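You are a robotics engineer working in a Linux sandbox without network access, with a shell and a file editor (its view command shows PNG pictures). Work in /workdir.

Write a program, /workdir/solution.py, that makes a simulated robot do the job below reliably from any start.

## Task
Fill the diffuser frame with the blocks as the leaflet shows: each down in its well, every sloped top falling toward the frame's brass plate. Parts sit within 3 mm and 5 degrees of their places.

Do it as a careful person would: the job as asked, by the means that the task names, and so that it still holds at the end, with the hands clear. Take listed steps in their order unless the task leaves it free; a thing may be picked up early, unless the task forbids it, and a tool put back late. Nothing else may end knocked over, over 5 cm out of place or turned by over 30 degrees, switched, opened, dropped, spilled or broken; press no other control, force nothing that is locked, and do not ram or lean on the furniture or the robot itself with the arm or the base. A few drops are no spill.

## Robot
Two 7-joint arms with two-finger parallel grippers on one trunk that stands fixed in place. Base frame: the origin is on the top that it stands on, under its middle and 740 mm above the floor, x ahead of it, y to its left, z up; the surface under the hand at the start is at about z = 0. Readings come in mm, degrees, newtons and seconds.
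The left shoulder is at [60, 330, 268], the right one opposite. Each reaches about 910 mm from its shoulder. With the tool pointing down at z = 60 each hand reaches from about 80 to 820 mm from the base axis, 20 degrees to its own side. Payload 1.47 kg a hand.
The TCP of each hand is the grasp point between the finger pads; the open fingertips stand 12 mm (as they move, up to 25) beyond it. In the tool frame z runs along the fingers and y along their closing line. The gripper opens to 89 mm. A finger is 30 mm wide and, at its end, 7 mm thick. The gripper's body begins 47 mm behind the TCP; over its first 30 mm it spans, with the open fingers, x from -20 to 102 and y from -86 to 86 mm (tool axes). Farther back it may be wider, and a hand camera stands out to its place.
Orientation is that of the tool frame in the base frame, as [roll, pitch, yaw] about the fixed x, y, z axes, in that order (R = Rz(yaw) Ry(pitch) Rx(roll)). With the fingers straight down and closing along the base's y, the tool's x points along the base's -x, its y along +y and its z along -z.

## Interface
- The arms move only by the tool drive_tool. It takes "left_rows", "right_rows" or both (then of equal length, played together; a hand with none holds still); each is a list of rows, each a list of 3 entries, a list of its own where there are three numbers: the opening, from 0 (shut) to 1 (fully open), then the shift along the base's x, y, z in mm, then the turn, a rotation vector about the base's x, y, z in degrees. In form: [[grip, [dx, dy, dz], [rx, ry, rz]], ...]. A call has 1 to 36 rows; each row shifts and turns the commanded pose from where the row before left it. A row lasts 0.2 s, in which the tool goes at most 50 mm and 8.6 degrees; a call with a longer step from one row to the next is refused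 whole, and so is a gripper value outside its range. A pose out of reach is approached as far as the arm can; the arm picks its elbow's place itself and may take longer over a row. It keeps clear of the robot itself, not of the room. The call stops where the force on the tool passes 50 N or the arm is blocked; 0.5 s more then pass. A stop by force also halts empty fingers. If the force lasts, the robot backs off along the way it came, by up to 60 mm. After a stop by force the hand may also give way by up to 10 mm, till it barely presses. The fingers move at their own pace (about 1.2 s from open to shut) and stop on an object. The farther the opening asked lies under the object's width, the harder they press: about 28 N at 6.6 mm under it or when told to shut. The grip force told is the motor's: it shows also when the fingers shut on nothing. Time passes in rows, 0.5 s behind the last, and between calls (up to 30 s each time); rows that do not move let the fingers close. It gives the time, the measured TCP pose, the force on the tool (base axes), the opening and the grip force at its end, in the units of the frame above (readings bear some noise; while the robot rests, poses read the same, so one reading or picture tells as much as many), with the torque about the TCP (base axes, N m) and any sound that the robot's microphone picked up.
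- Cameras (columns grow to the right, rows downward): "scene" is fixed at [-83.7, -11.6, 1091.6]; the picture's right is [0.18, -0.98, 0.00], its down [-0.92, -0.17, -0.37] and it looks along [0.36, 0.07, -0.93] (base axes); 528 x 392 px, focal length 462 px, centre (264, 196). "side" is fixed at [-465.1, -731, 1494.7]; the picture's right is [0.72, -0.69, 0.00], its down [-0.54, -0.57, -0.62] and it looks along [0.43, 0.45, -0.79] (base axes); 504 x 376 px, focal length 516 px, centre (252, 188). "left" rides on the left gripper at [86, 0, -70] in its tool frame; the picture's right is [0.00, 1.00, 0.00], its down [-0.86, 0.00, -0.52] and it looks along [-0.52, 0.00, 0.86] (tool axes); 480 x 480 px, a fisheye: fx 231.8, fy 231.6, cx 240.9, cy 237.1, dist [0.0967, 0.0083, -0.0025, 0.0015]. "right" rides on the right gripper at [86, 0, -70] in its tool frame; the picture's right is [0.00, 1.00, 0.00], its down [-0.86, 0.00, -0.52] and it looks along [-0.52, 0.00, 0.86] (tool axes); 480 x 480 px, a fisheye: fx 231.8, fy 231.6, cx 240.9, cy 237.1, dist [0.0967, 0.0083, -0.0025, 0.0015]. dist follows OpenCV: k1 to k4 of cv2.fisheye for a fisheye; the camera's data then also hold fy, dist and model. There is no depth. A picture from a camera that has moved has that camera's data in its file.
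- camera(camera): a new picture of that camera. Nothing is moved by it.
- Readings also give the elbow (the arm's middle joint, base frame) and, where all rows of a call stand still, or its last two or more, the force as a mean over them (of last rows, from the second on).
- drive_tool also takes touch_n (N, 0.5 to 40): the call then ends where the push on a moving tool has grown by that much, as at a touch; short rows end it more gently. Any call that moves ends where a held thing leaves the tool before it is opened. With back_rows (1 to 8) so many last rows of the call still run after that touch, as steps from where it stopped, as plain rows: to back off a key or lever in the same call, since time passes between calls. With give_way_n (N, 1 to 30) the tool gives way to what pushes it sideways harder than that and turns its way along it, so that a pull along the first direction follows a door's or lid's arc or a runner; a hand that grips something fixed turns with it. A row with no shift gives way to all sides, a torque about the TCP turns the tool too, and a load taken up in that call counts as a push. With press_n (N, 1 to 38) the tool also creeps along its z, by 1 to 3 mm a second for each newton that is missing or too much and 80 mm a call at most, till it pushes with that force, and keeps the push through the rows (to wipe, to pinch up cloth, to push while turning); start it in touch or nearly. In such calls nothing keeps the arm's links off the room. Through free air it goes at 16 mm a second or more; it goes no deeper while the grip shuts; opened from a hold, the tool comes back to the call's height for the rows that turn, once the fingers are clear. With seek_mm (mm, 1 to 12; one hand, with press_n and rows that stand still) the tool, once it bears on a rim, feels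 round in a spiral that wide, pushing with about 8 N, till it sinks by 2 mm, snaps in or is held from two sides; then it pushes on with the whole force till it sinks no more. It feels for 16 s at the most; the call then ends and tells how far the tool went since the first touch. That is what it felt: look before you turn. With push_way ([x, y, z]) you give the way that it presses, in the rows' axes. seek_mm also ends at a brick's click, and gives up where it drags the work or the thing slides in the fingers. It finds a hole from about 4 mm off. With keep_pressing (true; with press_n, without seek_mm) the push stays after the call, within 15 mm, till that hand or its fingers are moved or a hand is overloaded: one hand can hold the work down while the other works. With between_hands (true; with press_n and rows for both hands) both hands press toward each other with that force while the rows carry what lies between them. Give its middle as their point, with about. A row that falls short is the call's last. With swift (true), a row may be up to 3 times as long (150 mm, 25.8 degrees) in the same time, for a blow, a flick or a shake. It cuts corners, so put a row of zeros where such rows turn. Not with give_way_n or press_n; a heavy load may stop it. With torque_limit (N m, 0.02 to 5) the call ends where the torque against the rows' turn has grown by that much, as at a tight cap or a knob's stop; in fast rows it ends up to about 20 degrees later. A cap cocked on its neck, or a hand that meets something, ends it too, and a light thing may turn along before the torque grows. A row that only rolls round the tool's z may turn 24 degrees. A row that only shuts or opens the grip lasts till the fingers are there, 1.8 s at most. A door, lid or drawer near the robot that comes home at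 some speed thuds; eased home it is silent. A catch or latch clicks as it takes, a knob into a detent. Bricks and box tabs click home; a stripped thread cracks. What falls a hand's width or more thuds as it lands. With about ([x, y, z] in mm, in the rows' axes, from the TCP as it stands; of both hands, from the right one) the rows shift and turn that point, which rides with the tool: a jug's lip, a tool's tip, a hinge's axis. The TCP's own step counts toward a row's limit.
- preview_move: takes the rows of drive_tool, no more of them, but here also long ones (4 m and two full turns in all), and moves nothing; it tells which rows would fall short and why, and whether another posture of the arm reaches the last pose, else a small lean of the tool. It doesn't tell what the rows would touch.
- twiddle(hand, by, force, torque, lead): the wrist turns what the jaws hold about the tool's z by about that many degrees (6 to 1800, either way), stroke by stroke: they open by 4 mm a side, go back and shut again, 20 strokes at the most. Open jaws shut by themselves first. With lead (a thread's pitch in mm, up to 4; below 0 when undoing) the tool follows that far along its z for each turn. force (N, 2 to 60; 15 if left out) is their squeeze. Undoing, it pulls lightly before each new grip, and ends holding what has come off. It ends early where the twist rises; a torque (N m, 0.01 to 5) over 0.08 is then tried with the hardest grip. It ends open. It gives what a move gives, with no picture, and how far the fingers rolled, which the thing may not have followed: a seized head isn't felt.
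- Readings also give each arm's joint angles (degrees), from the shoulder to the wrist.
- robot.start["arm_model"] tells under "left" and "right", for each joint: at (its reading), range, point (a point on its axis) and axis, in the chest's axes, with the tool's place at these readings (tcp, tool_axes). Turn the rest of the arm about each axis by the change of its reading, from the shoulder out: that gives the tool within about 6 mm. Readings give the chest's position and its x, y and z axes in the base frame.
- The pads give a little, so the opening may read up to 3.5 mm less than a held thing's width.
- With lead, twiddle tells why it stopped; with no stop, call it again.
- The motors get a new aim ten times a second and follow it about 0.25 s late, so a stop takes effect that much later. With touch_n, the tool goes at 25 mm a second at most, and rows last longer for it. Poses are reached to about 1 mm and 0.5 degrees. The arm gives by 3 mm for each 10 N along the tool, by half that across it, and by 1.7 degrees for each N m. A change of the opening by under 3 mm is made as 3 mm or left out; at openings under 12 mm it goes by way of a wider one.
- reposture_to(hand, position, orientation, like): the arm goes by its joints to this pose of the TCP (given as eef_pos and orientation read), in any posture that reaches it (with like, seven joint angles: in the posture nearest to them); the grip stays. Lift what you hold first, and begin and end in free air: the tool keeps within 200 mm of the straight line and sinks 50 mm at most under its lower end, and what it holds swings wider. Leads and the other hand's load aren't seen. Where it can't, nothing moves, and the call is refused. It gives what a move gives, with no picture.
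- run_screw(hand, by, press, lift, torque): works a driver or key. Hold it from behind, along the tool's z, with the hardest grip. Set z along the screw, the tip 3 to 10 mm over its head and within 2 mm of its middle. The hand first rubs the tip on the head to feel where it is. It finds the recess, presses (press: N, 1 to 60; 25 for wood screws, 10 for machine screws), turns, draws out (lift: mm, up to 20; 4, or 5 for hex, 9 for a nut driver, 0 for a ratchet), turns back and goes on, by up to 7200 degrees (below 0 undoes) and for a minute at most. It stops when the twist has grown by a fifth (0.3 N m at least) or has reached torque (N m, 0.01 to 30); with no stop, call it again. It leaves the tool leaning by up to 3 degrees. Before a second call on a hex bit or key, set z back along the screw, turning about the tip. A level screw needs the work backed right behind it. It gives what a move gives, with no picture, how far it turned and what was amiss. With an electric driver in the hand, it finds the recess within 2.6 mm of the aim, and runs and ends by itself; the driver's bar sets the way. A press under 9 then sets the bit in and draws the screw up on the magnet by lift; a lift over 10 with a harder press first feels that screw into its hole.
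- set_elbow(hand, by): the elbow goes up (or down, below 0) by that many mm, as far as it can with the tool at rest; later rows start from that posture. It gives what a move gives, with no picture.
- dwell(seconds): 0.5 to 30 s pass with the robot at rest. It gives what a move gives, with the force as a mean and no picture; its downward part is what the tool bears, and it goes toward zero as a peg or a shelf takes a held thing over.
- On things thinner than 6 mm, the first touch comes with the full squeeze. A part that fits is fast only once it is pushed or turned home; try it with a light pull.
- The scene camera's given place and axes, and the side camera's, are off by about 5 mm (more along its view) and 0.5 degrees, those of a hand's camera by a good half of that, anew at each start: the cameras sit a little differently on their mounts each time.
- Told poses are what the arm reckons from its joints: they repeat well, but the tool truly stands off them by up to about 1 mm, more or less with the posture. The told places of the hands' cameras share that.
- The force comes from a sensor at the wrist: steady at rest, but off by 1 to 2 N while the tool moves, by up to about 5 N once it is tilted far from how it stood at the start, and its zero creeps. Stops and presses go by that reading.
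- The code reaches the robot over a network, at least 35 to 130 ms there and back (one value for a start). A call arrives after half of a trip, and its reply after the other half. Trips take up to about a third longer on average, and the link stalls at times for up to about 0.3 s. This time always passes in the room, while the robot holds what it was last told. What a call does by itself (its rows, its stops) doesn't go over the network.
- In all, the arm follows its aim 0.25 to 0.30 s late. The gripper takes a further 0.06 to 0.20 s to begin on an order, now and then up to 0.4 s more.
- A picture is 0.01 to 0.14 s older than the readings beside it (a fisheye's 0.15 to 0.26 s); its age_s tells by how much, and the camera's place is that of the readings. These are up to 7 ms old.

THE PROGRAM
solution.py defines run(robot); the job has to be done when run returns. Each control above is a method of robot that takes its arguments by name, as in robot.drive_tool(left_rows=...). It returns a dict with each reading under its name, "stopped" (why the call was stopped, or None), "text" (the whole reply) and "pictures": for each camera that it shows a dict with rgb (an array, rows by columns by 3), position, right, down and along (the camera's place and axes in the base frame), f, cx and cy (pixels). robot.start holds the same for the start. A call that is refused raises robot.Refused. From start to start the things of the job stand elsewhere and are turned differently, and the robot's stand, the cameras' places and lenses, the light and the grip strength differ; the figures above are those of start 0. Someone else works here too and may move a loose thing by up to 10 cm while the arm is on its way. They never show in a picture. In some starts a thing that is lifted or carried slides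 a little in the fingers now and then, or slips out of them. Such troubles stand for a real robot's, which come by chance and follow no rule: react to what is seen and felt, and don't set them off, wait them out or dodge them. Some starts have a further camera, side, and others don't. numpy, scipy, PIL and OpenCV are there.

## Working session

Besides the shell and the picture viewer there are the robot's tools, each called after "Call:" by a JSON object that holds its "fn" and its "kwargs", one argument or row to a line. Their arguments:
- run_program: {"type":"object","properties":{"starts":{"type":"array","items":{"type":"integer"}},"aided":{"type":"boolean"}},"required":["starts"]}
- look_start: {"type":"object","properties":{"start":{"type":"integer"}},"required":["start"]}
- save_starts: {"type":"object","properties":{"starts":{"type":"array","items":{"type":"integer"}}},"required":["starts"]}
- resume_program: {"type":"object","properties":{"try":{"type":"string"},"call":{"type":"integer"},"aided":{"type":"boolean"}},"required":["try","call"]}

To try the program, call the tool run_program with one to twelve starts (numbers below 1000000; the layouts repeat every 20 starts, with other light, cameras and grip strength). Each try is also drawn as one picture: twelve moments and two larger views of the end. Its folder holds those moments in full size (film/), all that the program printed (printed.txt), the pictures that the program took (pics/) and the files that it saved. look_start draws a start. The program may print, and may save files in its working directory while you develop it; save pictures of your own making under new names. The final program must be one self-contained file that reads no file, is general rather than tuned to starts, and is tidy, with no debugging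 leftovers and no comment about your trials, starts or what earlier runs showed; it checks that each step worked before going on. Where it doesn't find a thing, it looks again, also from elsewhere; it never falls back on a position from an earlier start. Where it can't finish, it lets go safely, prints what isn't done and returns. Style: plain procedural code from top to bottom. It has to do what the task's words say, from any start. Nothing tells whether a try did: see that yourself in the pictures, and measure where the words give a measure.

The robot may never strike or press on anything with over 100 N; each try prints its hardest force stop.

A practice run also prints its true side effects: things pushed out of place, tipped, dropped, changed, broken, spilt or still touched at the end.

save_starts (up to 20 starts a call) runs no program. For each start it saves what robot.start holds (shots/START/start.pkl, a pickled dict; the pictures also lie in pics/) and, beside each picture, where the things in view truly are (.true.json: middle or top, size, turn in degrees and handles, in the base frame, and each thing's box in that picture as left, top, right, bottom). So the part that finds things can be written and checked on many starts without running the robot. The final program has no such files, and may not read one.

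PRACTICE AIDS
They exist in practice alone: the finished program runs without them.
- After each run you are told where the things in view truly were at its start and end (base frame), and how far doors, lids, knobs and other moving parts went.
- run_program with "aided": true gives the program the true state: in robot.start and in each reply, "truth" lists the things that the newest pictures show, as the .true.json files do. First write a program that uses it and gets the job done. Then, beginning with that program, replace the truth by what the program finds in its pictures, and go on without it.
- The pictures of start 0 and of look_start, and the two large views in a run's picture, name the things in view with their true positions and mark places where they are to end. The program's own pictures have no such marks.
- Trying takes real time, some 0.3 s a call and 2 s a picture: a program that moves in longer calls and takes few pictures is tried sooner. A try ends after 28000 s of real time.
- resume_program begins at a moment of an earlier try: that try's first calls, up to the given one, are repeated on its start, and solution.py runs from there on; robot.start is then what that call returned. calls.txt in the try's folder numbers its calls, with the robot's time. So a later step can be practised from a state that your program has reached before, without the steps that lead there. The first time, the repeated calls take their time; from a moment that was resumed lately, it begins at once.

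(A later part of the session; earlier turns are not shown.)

View /workdir/pics/scenes0.png

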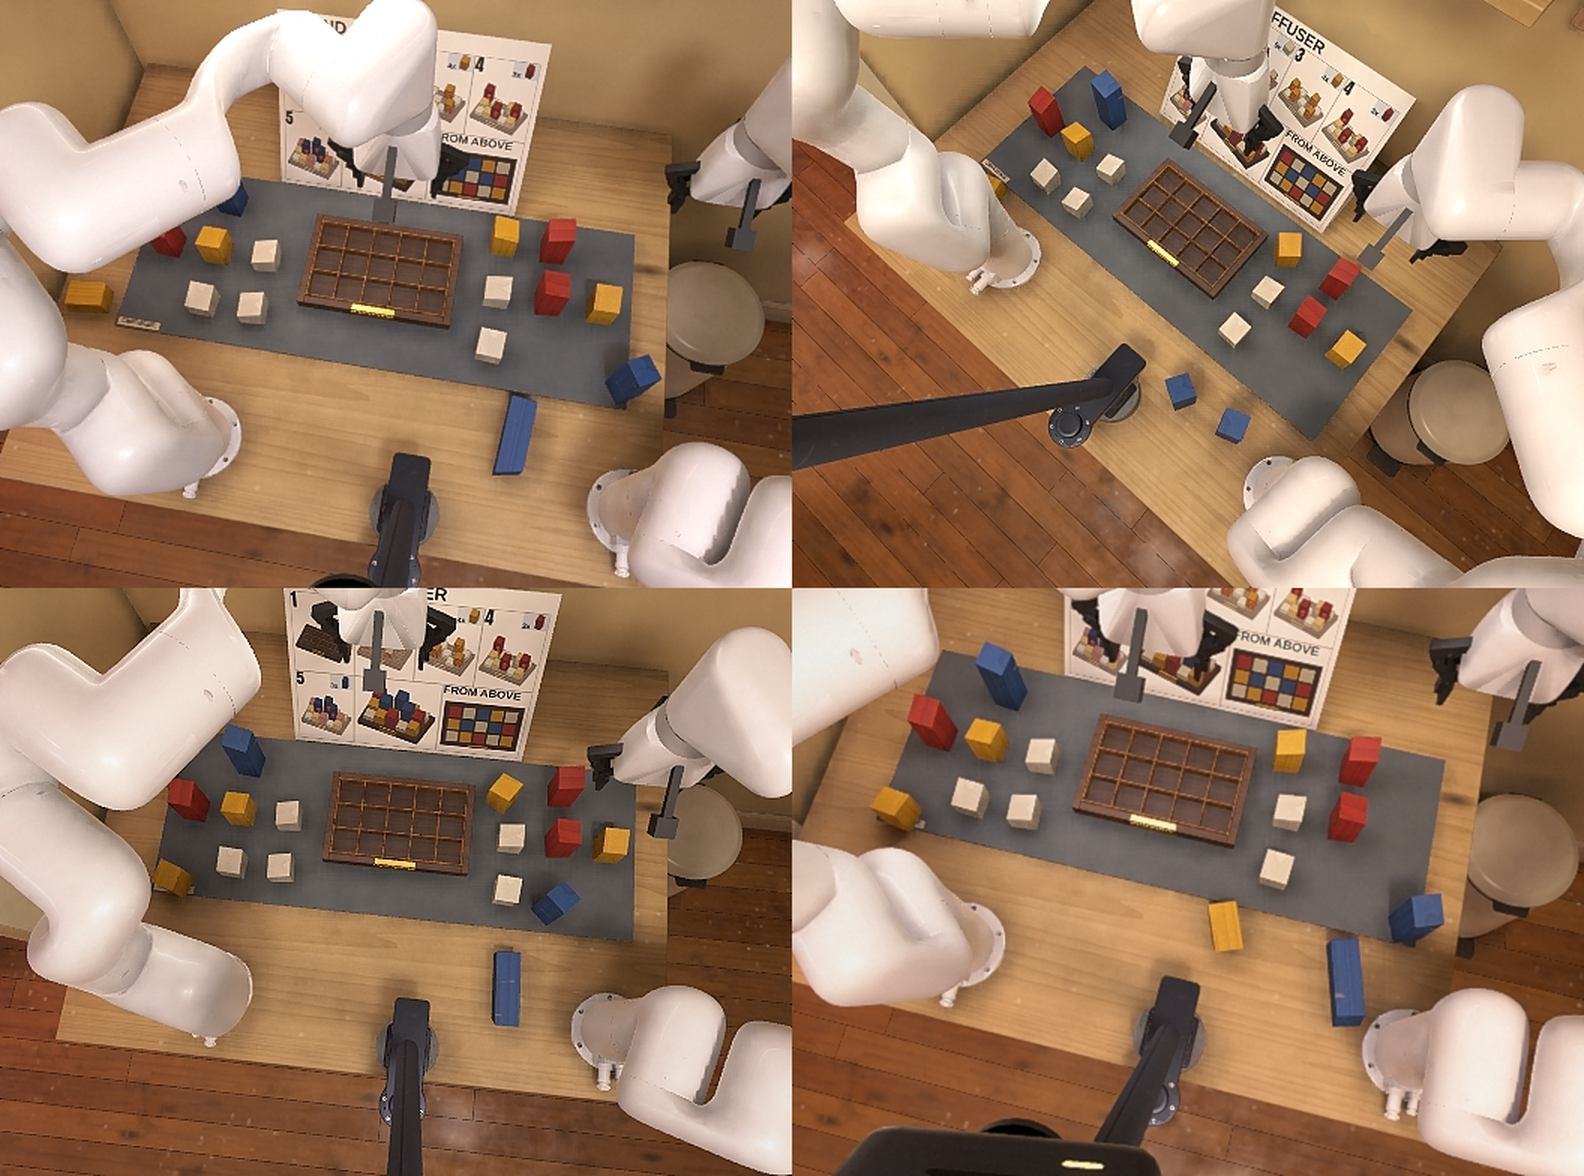

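View /workdir/pics/scenes4.png

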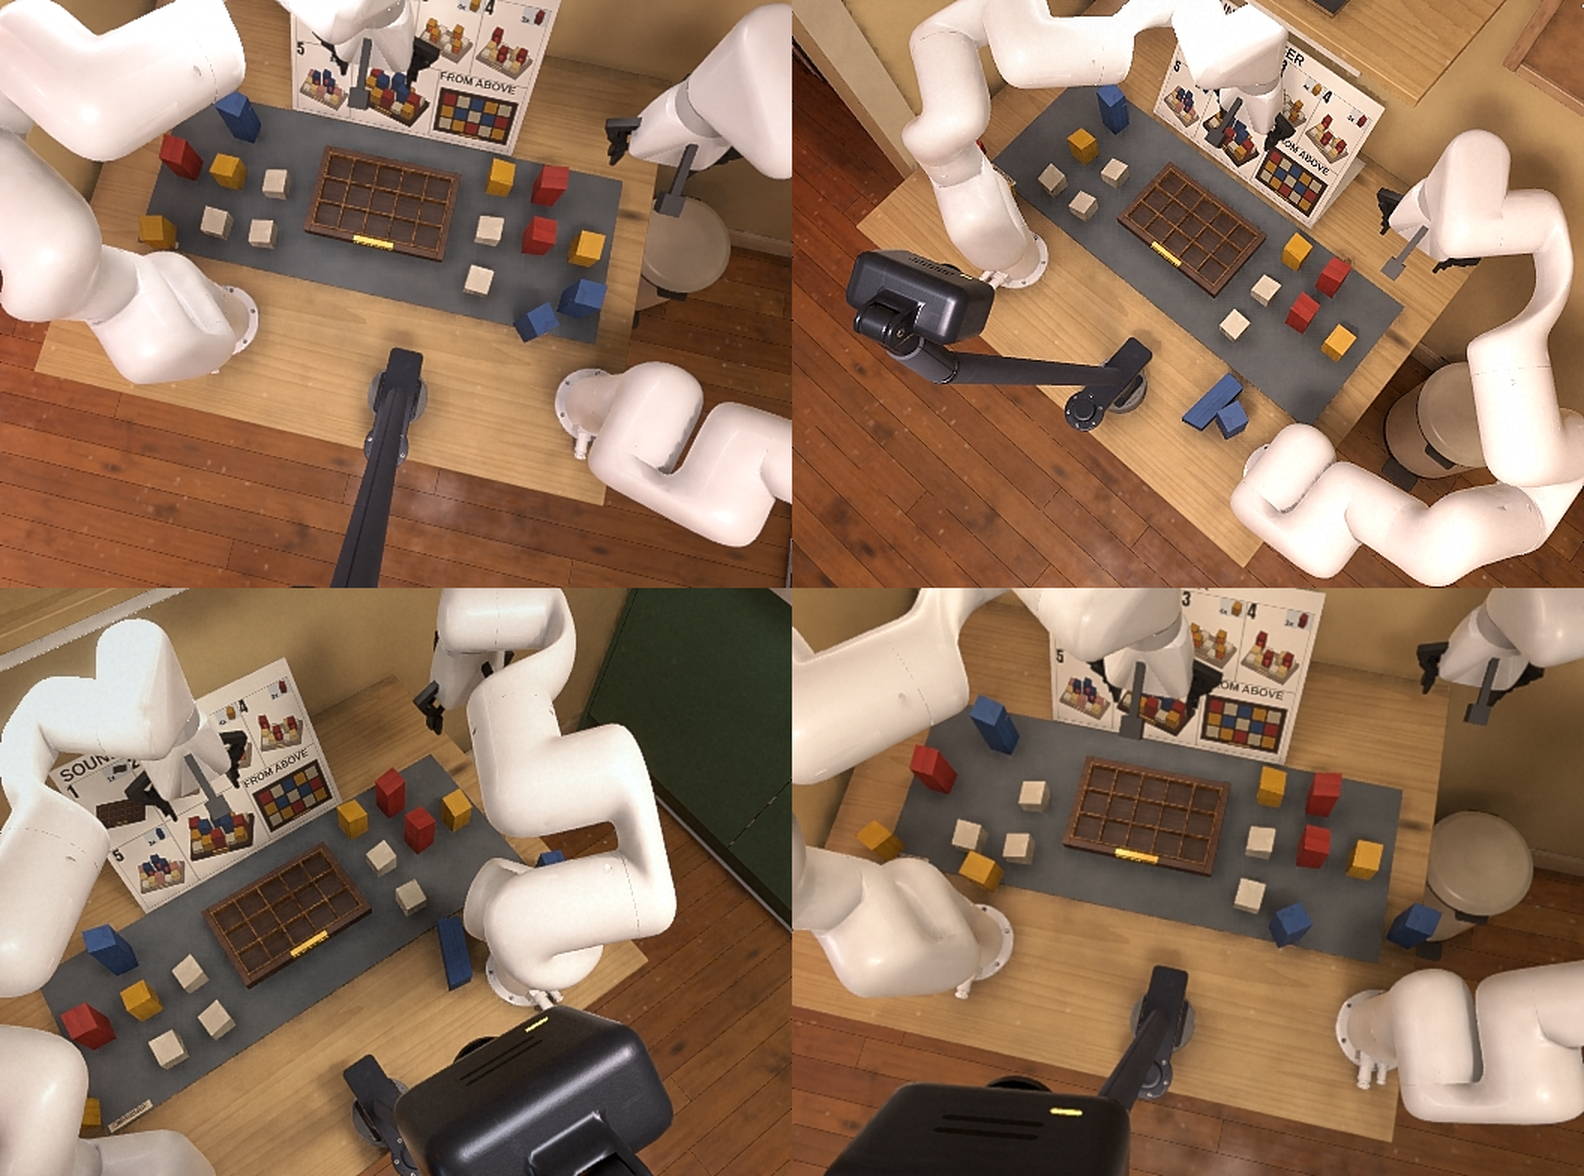

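View /workdir/pics/scenes8.png

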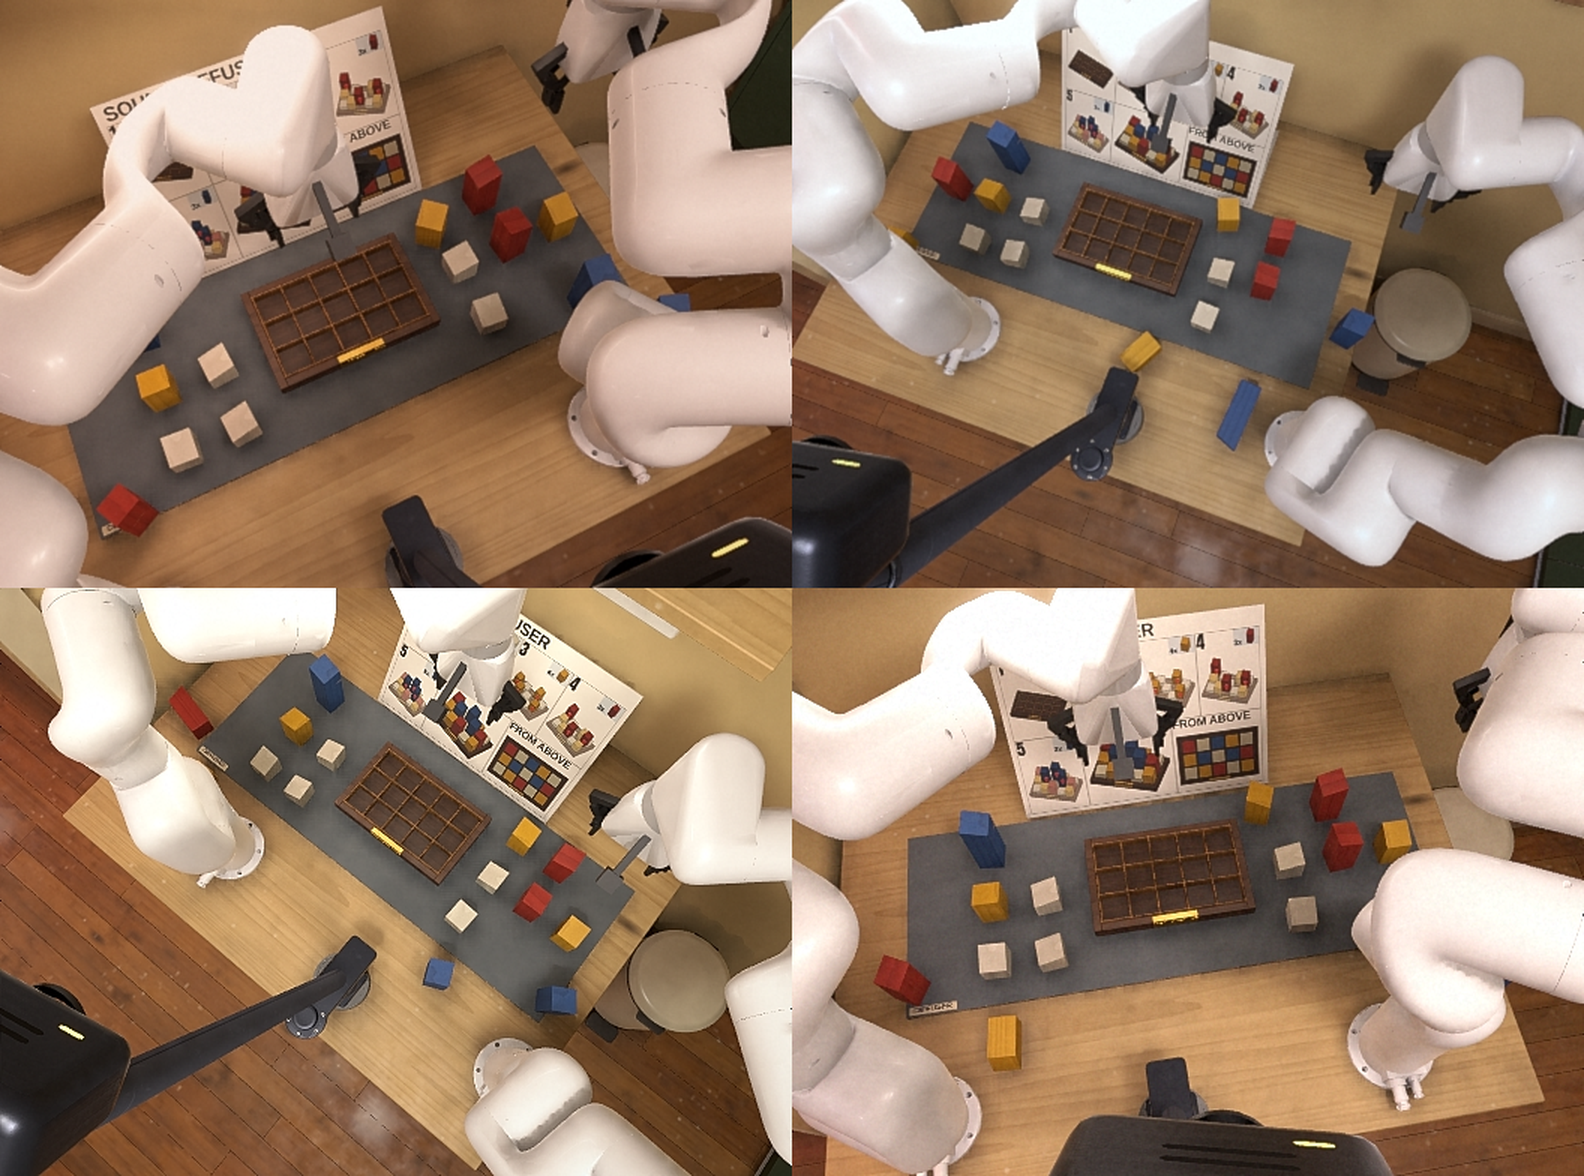

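View /workdir/pics/scenes12.png

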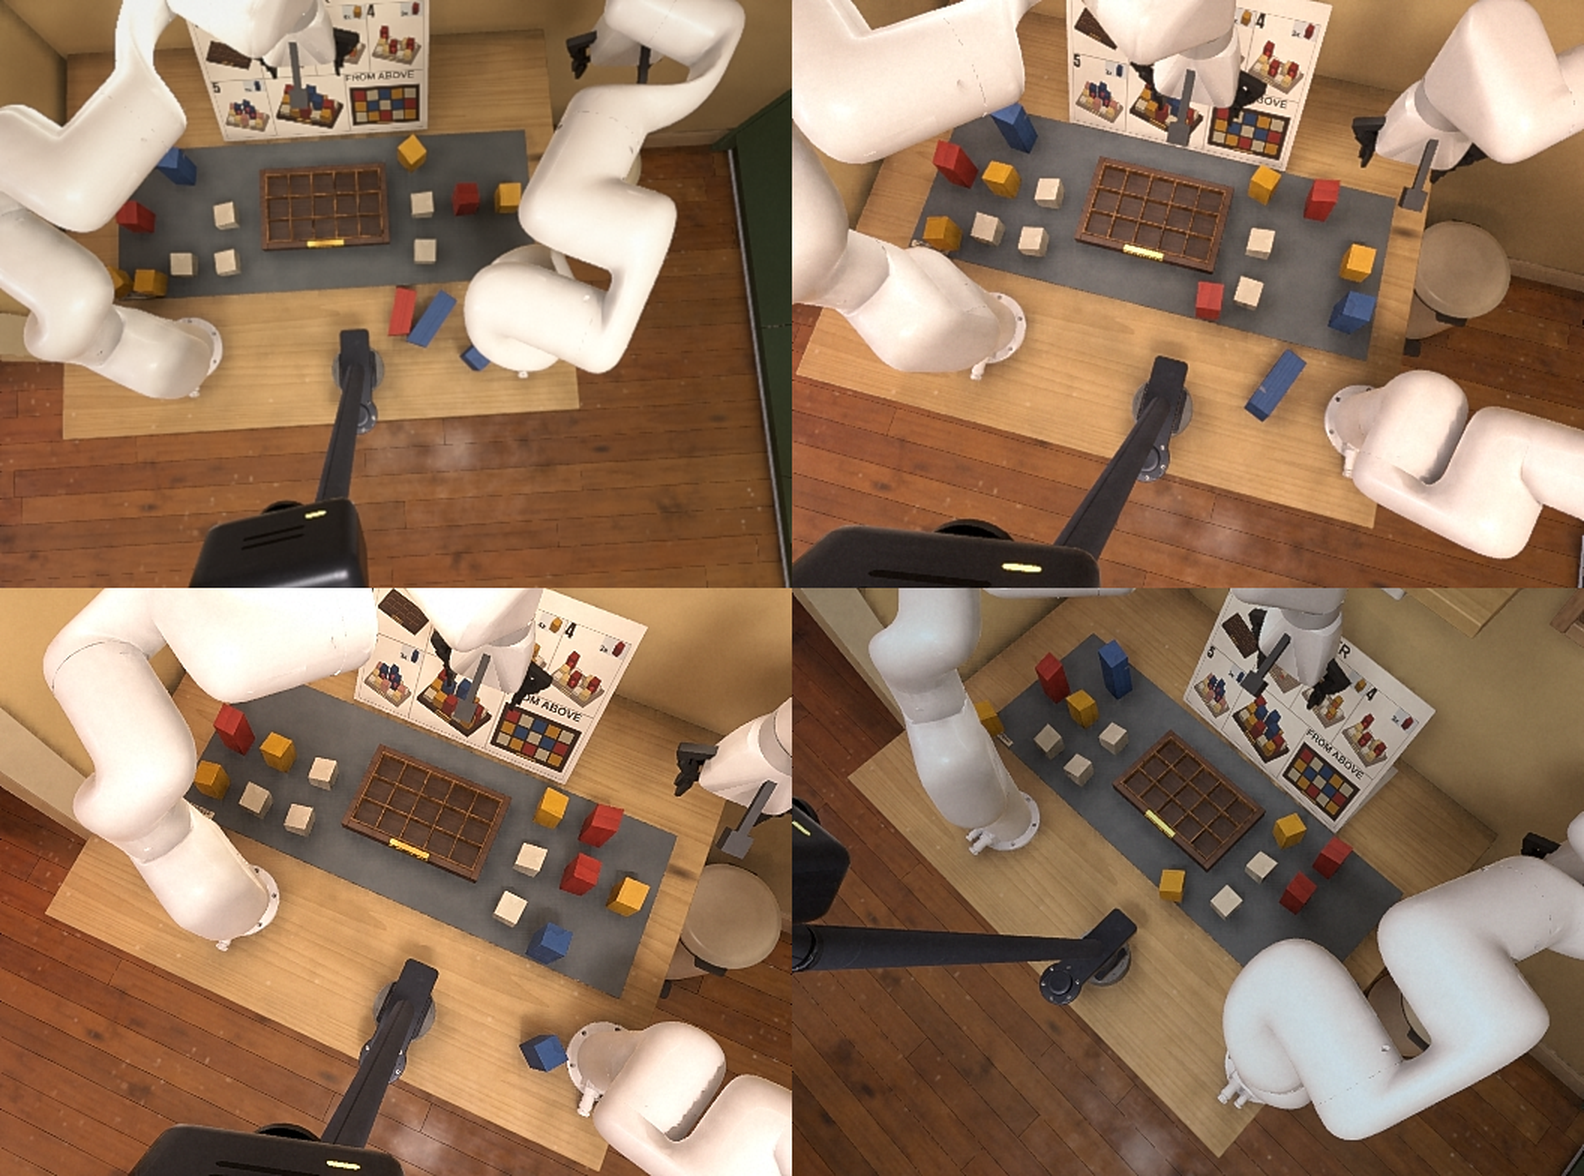

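View /workdir/pics/scenes16.png

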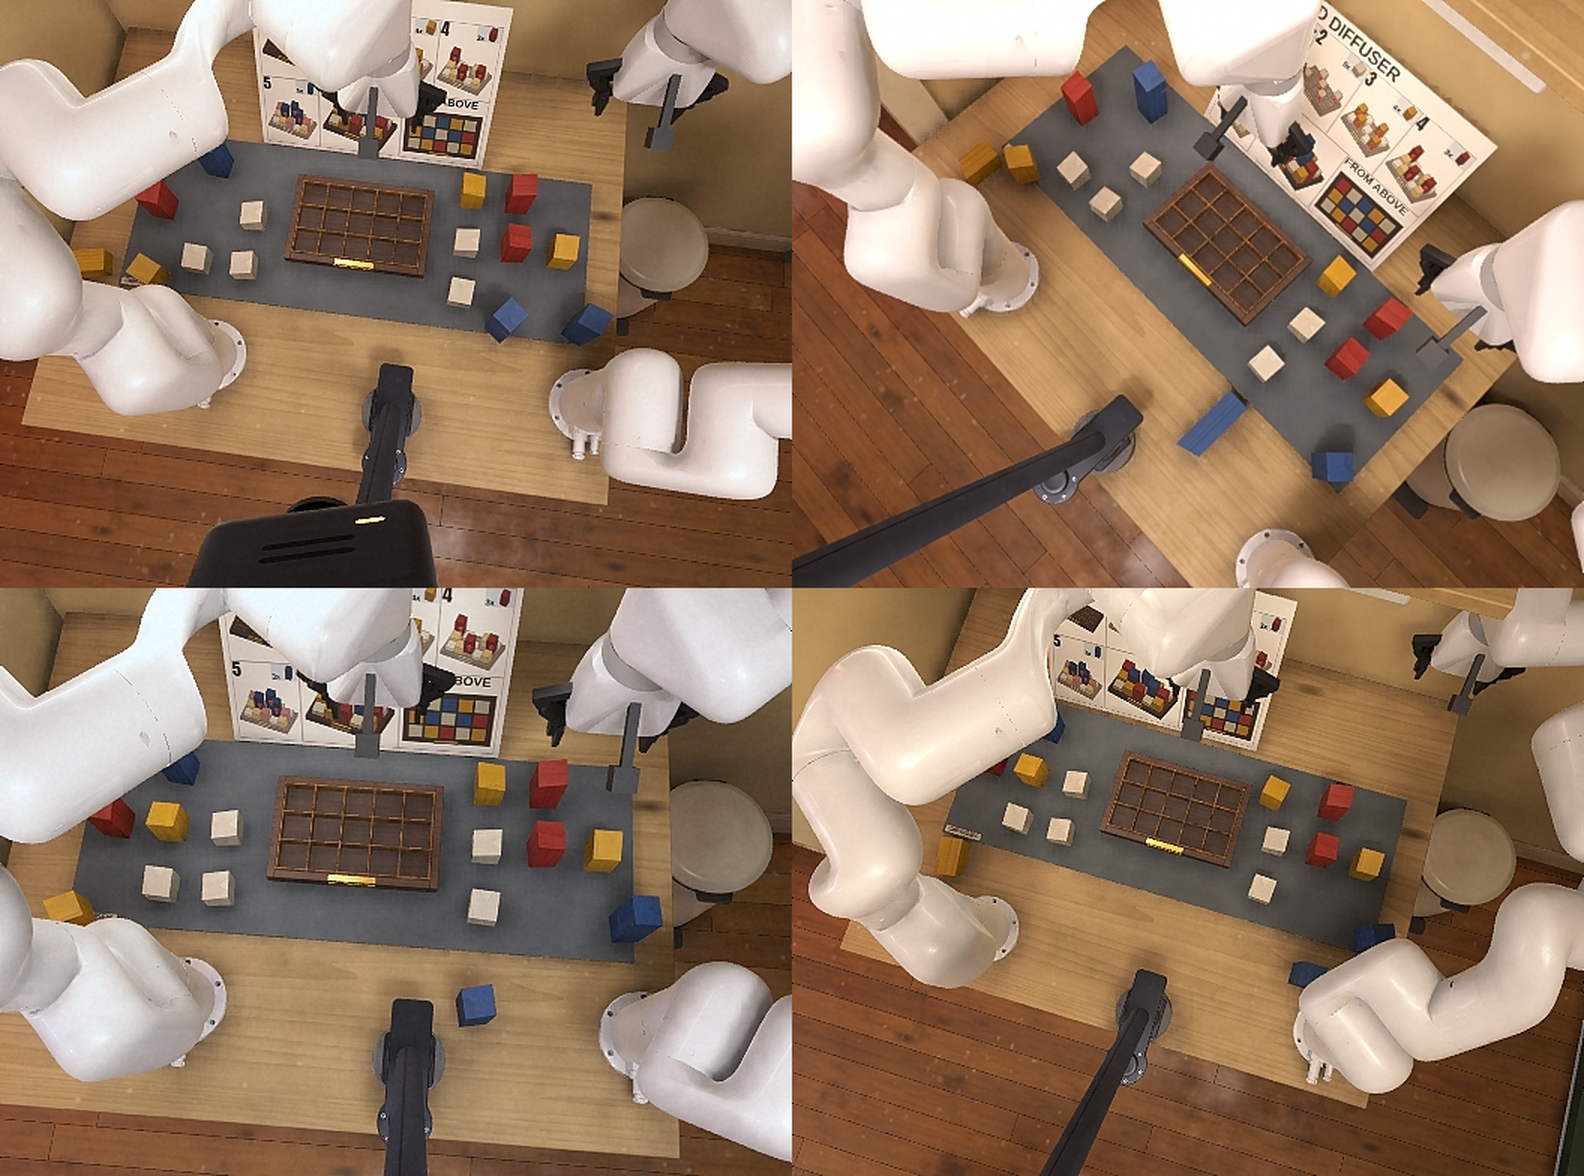

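```bash
cd /workdir; cat > solution.py <<'E'
import numpy as np, pickle
from scipy.spatial.transform import Rotation as Rot
S={}
def upd(r):
    S.update({k:v for k,v in r.items() if k!='pictures'})
def pose(h):
    return np.array(S[h+'_eef_pos']), Rot.from_euler('xyz',S[h+'_orientation'],degrees=True)
def move(robot,h,p,R,g=1.0):
    p0,R0=pose(h)
    d=np.array(p,float)-p0; rv=(R*R0.inv()).as_rotvec(degrees=True)
    n=int(max(1,np.ceil(np.linalg.norm(d)/40),np.ceil(np.linalg.norm(rv)/8)))
    rows=[[g,list(d/n),list(rv/n)]]*n
    r=robot.drive_tool(**{h+'_rows':rows}); upd(r); print(r['text']); print(list(r.keys()), list(r.get('pictures',{})))
    return r
def down(yaw=0,pitch=0):
    return Rot.from_euler('z',yaw,degrees=True)*Rot.from_euler('y',pitch,degrees=True)*Rot.from_euler('xyz',[180,0,180],degrees=True)
def run(robot):
    upd(robot.start)
    print([m for m in dir(robot) if not m.startswith('_')])
    shots=[]
    def shot(c):
        r=robot.camera(camera=c); print(r['text']); shots.append((c,r['pictures'][c],dict(S)))
    move(robot,'left',[420,100,250],down(0,-35)); shot('left')
    move(robot,'left',[440,0,150],down(0,-25)); shot('left')
    move(robot,'left',[400,102,160],down(0,0)); shot('left')
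    move(robot,'left',[378,102,130],down(0,20)); shot('left')
    move(robot,'left',[274,297,130],down(0,0)); shot('left'); shot('scene')
    move(robot,'left',[274,297,90],down(0,0),0.45); robot.drive_tool(left_rows=[[0.45,[0,0,0],[0,0,0]]]); shot('left'); 
    robot.drive_tool(left_rows=[[0.0,[0,0,0],[0,0,0]]]); shot('left'); 
    move(robot,'right',[369,-178,160],down(0,0)); shot('right')
    move(robot,'right',[300,-178,160],down(0,-30)); shot('right'); shot('side'); shot('scene')
    print(robot.preview_move(right_rows=[[1,[-200,0,0],[0,0,0]],[1,[-100,0,0],[0,0,0]],[1,[0,0,0],[0,0,170]]]))
    pickle.dump(shots,open('shots.pkl','wb'))
E
```

```text
(no output)
```

Call:
{"fn": "run_program", "kwargs": {
  "starts": [0],
  "aided": true
}}

```text
start 0: the program ran to its end; ended at 16 s after 23 calls; force stops 0; side effects: none; picture: runs/002_start0/film.png
truly, at the start (base frame, mm): diffuser block middle [274.0, -93.0, 31.0], turned -94.0 degrees; diffuser block middle [369.0, 382.0, 44.0], turned 89.0 degrees; diffuser block middle [369.0, -178.0, 56.0], turned 6.0 degrees; diffuser block middle [369.0, 297.0, 31.0], turned -175.0 degrees; diffuser block middle [369.0, -263.0, 44.0], turned -90.0 degrees; diffuser block middle [464.0, -93.0, 44.0], turned 2.0 degrees; diffuser block middle [245.0, -308.0, 69.0], turned 31.0 degrees; diffuser block middle [274.0, 382.0, 31.0], turned -93.0 degrees; diffuser block middle [464.0, 382.0, 69.0], turned -6.0 degrees; diffuser block middle [464.0, -178.0, 56.0], turned -177.0 degrees; diffuser block middle [369.0, 467.0, 56.0], turned -94.0 degrees; diffuser block middle [274.0, 297.0, 31.0], turned -174.0 degrees; diffuser block middle [137.0, -149.0, 20.0], turned 174.0 degrees; diffuser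 block middle [249.0, 577.0, 20.0], turned 6.0 degrees; diffuser block middle [369.0, -93.0, 31.0], turned -180.0 degrees; diffuser frame middle [378.0, 102.0, 22.0], turned -90.0 degrees
truly, at the end (base frame, mm): diffuser block middle [274.0, -93.0, 31.0], turned -94.0 degrees; diffuser block middle [369.0, 382.0, 44.0], turned 89.0 degrees; diffuser block middle [369.0, -178.0, 56.0], turned 6.0 degrees; diffuser block middle [369.0, 297.0, 31.0], turned -175.0 degrees; diffuser block middle [369.0, -263.0, 44.0], turned -90.0 degrees; diffuser block middle [464.0, -93.0, 44.0], turned 2.0 degrees; diffuser block middle [245.0, -308.0, 69.0], turned 31.0 degrees; diffuser block middle [274.0, 382.0, 31.0], turned -93.0 degrees; diffuser block middle [464.0, 382.0, 69.0], turned -6.0 degrees; diffuser block middle [464.0, -178.0, 56.0], turned -177.0 degrees; diffuser block middle [369.0, 467.0, 56.0], turned -94.0 degrees; diffuser block middle [274.0, 297.0, 31.0], turned -174.0 degrees; diffuser block middle [137.0, -149.0, 20.0], turned 174.0 degrees; diffuser block middle [249.0, 577.0, 20.0], turned 6.0 degrees; diffuser block middle [369.0, -93.0, 31.0], turned -180.0 degrees; diffuser frame middle [378.0, 102.0, 22.0], turned -90.0 degrees
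sture of the arm reaches the last pose)', 'right hand would fall short': 'row 3 (row 3: joint 1, 4 at its end (1 is at the shoulder); short by 1.0 mm and 109.0 degrees; another posture of the arm reaches the last pose)', 'truth': [{'name': 'diffuser block', 'centre': [274.0, -93.0, 31.0], 'size': [40.0, 40.0, 46.0], 'yaw': -94.0, 'tilt': 0, 'foot_top_z': [8.0, 54.0]}, {'name': 'diffuser block', 'centre': [369.0, 382.0, 44.0], 'size': [40.0, 40.0, 71.0], 'yaw': 89.0, 'tilt': 0, 'foot_top_z': [8.0, 79.0]}, {'name': 'diffuser block', 'centre': [369.0, -178.0, 56.0], 'size': [40.0, 40.0, 96.0], 'yaw': 6.0, 'tilt': 0, 'foot_top_z': [8.0, 104.0]}, {'name': 'diffuser block', 'centre': [369.0, 297.0, 31.0], 'size': [40.0, 40.0, 46.0], 'yaw': -175.0, 'tilt': 0, 'foot_top_z': [8.0, 54.0]}, {'name': 'diffuser block', 'centre': [369.0, -263.0, 44.0], 'size': [40.0, 40.0, 71.0], 'yaw': -90.0, 'tilt': 0, 'foot_top_z': [8.0, 79.0]}, {'name': 'diffuser block', 'centre': [464.0, -93.0, 44.0], 'size': [40.0, 40.0, 71.0], 'yaw': 2.0, 'tilt': 0, 'foot_top_z': [8.0, 79.0]}, {'name': 'diffuser block', 'centre': [245.0, -308.0, 69.0], 'size': [40.0, 40.0, 121.0], 'yaw': 31.0, 'tilt': 0, 'foot_top_z': [8.0, 129.0]}, {'name': 'diffuser block', 'centre': [274.0, 382.0, 31.0], 'size': [40.0, 40.0, 46.0], 'yaw': -93.0, 'tilt': 0, 'foot_top_z': [8.0, 54.0]}, {'name': 'diffuser block', 'centre': [464.0, 382.0, 69.0], 'size': [40.0, 40.0, 121.0], 'yaw': -6.0, 'tilt': 0, 'foot_top_z': [8.0, 129.0]}, {'name': 'diffuser block', 'centre': [464.0, -178.0, 56.0], 'size': [40.0, 40.0, 96.0], 'yaw': -177.0, 'tilt': 0, 'foot_top_z': [8.0, 104.0]}, {'name': 'diffuser block', 'centre': [369.0, 467.0, 56.0], 'size': [40.0, 40.0, 96.0], 'yaw': -94.0, 'tilt': 0, 'foot_top_z': [8.0, 104.0]}, {'name': 'diffuser block',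 'centre': [274.0, 297.0, 31.0], 'size': [40.0, 40.0, 46.0], 'yaw': -174.0, 'tilt': 0, 'foot_top_z': [8.0, 54.0]}, {'name': 'diffuser block', 'centre': [137.0, -149.0, 20.0], 'size': [40.0, 40.0, 121.0], 'yaw': 174.0, 'tilt': 90, 'foot_top_z': [0.0, 40.0]}, {'name': 'diffuser block', 'centre': [249.0, 577.0, 20.0], 'size': [40.0, 40.0, 71.0], 'yaw': 6.0, 'tilt': 90, 'foot_top_z': [0.0, 40.0]}, {'name': 'diffuser block', 'centre': [369.0, -93.0, 31.0], 'size': [40.0, 40.0, 46.0], 'yaw': -180.0, 'tilt': 0, 'foot_top_z': [8.0, 54.0]}, {'name': 'diffuser frame', 'centre': [378.0, 102.0, 22.0], 'size': [254.0, 165.0, 28.0], 'yaw': -90.0, 'tilt': 0, 'foot_top_z': [8.0, 36.0]}], 'pictures': {}}
```

```bash
cd /workdir; ls -R runs/002_start0; cat runs/002_start0/calls.txt | cut -c1-200; head -c 3500 runs/002_start0/printed.txt; echo ......; tail -n 1 runs/002_start0/printed.txt | cut -c1-1500
```

```text
runs/002_start0:
calls.txt
film
film.png
pics
printed.txt
shots.pkl
solution.py

runs/002_start0/film:
00_0s.png
01_0s.png
02_6s.png
03_6s.png
04_8s.png
05_8s.png
06_14s.png
07_14s.png
08_16s.png
09_16s.png
10_16s.png
11_16s.png

runs/002_start0/pics:
000_left.json
000_left.png
000_right.json
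000_right.png
000_scene.json
000_scene.png
000_side.json
000_side.png
002_left.json
002_left.png
004_left.json
004_left.png
006_left.json
006_left.png
009_left.json
009_left.png
011_left.json
011_left.png
012_scene.json
012_scene.png
015_left.json
015_left.png
017_left.json
017_left.png
020_right.json
020_right.png
022_right.json
022_right.png
023_side.json
023_side.png
024_scene.json
024_scene.png
1 1.6 s drive_tool
2 1.7 s camera
3 3.1 s drive_tool
4 3.2 s camera
5 4.8 s drive_tool
6 4.8 s camera
7 6.0 s drive_tool
8 6.1 s camera
9 8.0 s drive_tool
10 8.0 s camera
11 8.1 s camera
12 9.7 s drive_tool
13 10.5 s drive_tool
14 10.6 s camera
15 12.0 s drive_tool
16 12.0 s camera
17 14.1 s drive_tool
18 14.2 s camera
19 15.6 s drive_tool
20 15.7 s camera
21 15.8 s camera
22 15.8 s camera
23 15.9 s preview_move
['Refused', 'start']
t: 1.6
left_eef_pos: [420.2, 99.1, 250.1]
left_orientation: [179.7, 35.0, 179.7]
left_wrist_force: [0.5, 0.5, 1.3]
left_moment: [-0.07, 0.18, -0.03]
left_gripper_width: 88.7
left_gripper_force: 0.0
left_joint angles: [29.9, -25.7, 9.1, 148.5, -33.0, 33.2, -117.1]
left_elbow: [-13.9, 363.2, 555.0]
right_eef_pos: [447.0, -346.6, 258.8]
right_orientation: [-179.8, 0.1, 179.9]
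right_wrist_force: [0.0, 0.1, -0.3]
right_moment: [-0.02, 0.0, 0.0]
right_gripper_width: 88.7
right_gripper_force: 0.0
right_joint angles: [70.4, -38.7, -58.3, 127.2, -33.2, 77.9, -153.4]
right_elbow: [47.9, -497.1, 513.8]
left joints allow a turn about the tool's z of: [70.0, -360.0]
chest position: [0.0, 0.2, 268.1]
chest axes: [[1.0, 0.0, 0.0], [0.0, 1.0, 0.0], [0.0, 0.0, 1.0]]
['stopped', 'text', 't', 'left_eef_pos', 'left_orientation', 'left_wrist_force', 'left_moment', 'left_gripper_width', 'left_gripper_force', 'left_joint angles', 'left_elbow', 'right_eef_pos', 'right_orientation', 'right_wrist_force', 'right_moment', 'right_gripper_width', 'right_gripper_force', 'right_joint angles', 'right_elbow', "left joints allow a turn about the tool's z of", 'chest position', 'chest axes', 'truth', 'pictures'] []
taken
t: 3.1
left_eef_pos: [440.3, -0.0, 149.8]
left_orientation: [-179.9, 24.9, -179.8]
left_wrist_force: [0.7, -0.2, 1.3]
left_moment: [0.01, 0.17, 0.0]
left_gripper_width: 88.7
left_gripper_force: 0.1
left_joint angles: [29.7, 3.6, 15.3, 132.5, -37.1, 31.2, -105.0]
left_elbow: [112.9, 284.0, 557.0]
right_eef_pos: [447.0, -346.9, 258.9]
right_orientation: [-179.8, 0.1, 179.9]
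right_wrist_force: [0.0, 0.1, -0.3]
right_moment: [-0.02, 0.0, 0.01]
right_gripper_width: 88.7
right_gripper_force: 0.0
right_joint angles: [70.3, -38.7, -58.3, 127.2, -33.2, 77.9, -153.4]
right_elbow: [47.9, -497.1, 513.8]
left joints allow a turn about the tool's z of: [70.0, -280.0]
chest position: [0.0, 0.2, 268.1]
chest axes: [[1.0, -0.0001, 0.0], [0.0001, 1.0, 0.0], [0.0, 0.0, 1.0]]
['stopped', 'text', 't', 'left_eef_pos', 'left_orientation', 'left_wrist_force', 'left_moment', 'left_gripper_width', 'left_gripper_force', 'left_joint angles', 'left_elbow', 'right_eef_pos', 'right_orientation', 'right_wrist_force', 'right_moment', 'right_gripper_width', 'right_gripper_force', 'right_joint angles', 'right_elbow', "left joints allow a turn about the tool's z of", 'chest position', 'chest axes', 'truth', 'pictures'] []
taken
t: 4.8
left_eef_pos: [399.5, 102.2, 160.3]
left_orientation: [-179.7, 0.2, 179.9]
left_wrist_force: [0.1, 0.1, -0.1]
left_moment: [0.0, 0.01, 0.0]
left_gripper_width: 88.7
left_gripper_force: 0.1
left_joint angles: [24.9, -6.7, 8.8, 136.2, 1.5, 50.1, -147.5]
left_elbow: [72.0, 315.0, 564.9]
right_eef_pos: [447.0, -346.7, 258.9]
right_orientation: [-179.8, 0.1, -180.0]
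right_wrist_force: [-0.1, 0.2, -0.2]
right_moment: [-0.03, -0.02, 0.01]
right_gripper_width: 88.7
right_gripper_force: 0.0
right_joint angles: [70.4, -38.7, -58.3, 127.2, -33.2, 77.9, -153.4]
right_elbow: [47.9, -497.1, 513.8]
left joints allow a turn about the tool's z of: [30.0, -320.0]
chest position: [0.0, 0.2, 268.1]
chest axes: [[1.0, 0.0, 0.0], [0.0, 1.0, 0.0], [0.0, 0.0, 1.0]]
['stopped', 'text', 't', 'left_eef_pos', 'left_orientation', 'left_wrist_force', 'left_moment', 'left_gripper_width', 'left_gripper_force', 'left_joint angles', 'left_elbow', 'right_eef_pos', 'right_orientation', 'right_wrist_force', 'right_moment', 'right_gripper_width', 'right_gripper_force', 'right_......
{'stopped': None, 'text': 'right hand would fall short: row 3 (row 3: joint 1, 4 at its end (1 is at the shoulder); short by 1.0 mm and 109.0 degrees; another posture of the arm reaches the last pose)', 'right hand would fall short': 'row 3 (row 3: joint 1, 4 at its end (1 is at the shoulder); short by 1.0 mm and 109.0 degrees; another posture of the arm reaches the last pose)', 'truth': [{'name': 'diffuser block', 'centre': [274.0, -93.0, 31.0], 'size': [40.0, 40.0, 46.0], 'yaw': -94.0, 'tilt': 0, 'foot_top_z': [8.0, 54.0]}, {'name': 'diffuser block', 'centre': [369.0, 382.0, 44.0], 'size': [40.0, 40.0, 71.0], 'yaw': 89.0, 'tilt': 0, 'foot_top_z': [8.0, 79.0]}, {'name': 'diffuser block', 'centre': [369.0, -178.0, 56.0], 'size': [40.0, 40.0, 96.0], 'yaw': 6.0, 'tilt': 0, 'foot_top_z': [8.0, 104.0]}, {'name': 'diffuser block', 'centre': [369.0, 297.0, 31.0], 'size': [40.0, 40.0, 46.0], 'yaw': -175.0, 'tilt': 0, 'foot_top_z': [8.0, 54.0]}, {'name': 'diffuser block', 'centre': [369.0, -263.0, 44.0], 'size': [40.0, 40.0, 71.0], 'yaw': -90.0, 'tilt': 0, 'foot_top_z': [8.0, 79.0]}, {'name': 'diffuser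 block', 'centre': [464.0, -93.0, 44.0], 'size': [40.0, 40.0, 71.0], 'yaw': 2.0, 'tilt': 0, 'foot_top_z': [8.0, 79.0]}, {'name': 'diffuser block', 'centre': [245.0, -308.0, 69.0], 'size': [40.0, 40.0, 121.0], 'yaw': 31.0, 'tilt': 0, 'foot_top_z': [8.0, 129.0]}, {'name': 'diffuser block', 'centre': [274.0, 382.0, 31.0], 'size': [40.0, 40.0, 46.0], 'yaw': -93.0, 'tilt': 0, 'foot_top_z': [
```

View /workdir/runs/002_start0/film.png

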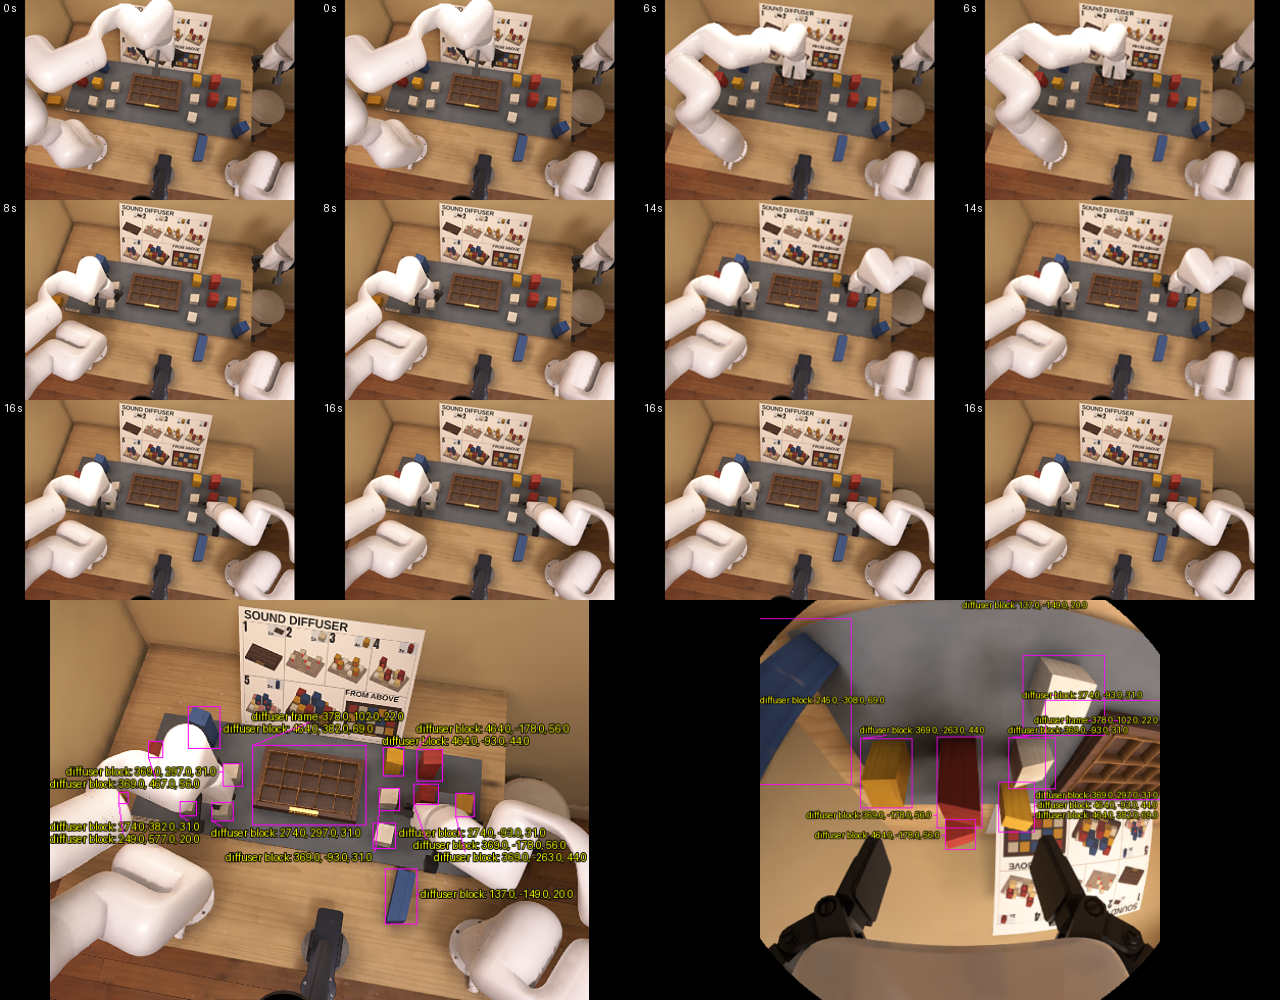

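```bash
cd /workdir; cat > mont.py <<'E'
import sys
from PIL import Image
def mont(files,out,cols=2,scale=1.5,rot=False):
    ims=[Image.open(f).convert('RGB') if isinstance(f,str) else Image.fromarray(f) for f in files]
    if rot: ims=[i.rotate(180) for i in ims]
    ims=[i.resize((int(i.width*scale),int(i.height*scale)),Image.LANCZOS) for i in ims]
    w=max(i.width for i in ims);h=max(i.height for i in ims)
    rows=(len(ims)+cols-1)//cols
    M=Image.new('RGB',(w*cols,h*rows))
    for k,i in enumerate(ims): M.paste(i,((k%cols)*w,(k//cols)*h))
    M.save(out)
if __name__=='__main__':
    mont(sys.argv[4:],sys.argv[1],int(sys.argv[2]),float(sys.argv[3]))
E
python3 -c "
from mont import mont
d='runs/002_start0/pics/'
mont([d+x+'.png' for x in ['002_left','004_left','006_left','009_left']],'pics/a.png',2,1.6,True)
mont([d+x+'.png' for x in ['011_left','015_left','017_left','020_right']],'pics/b.png',2,1.6,True)
"
```

```text
(no output)
```

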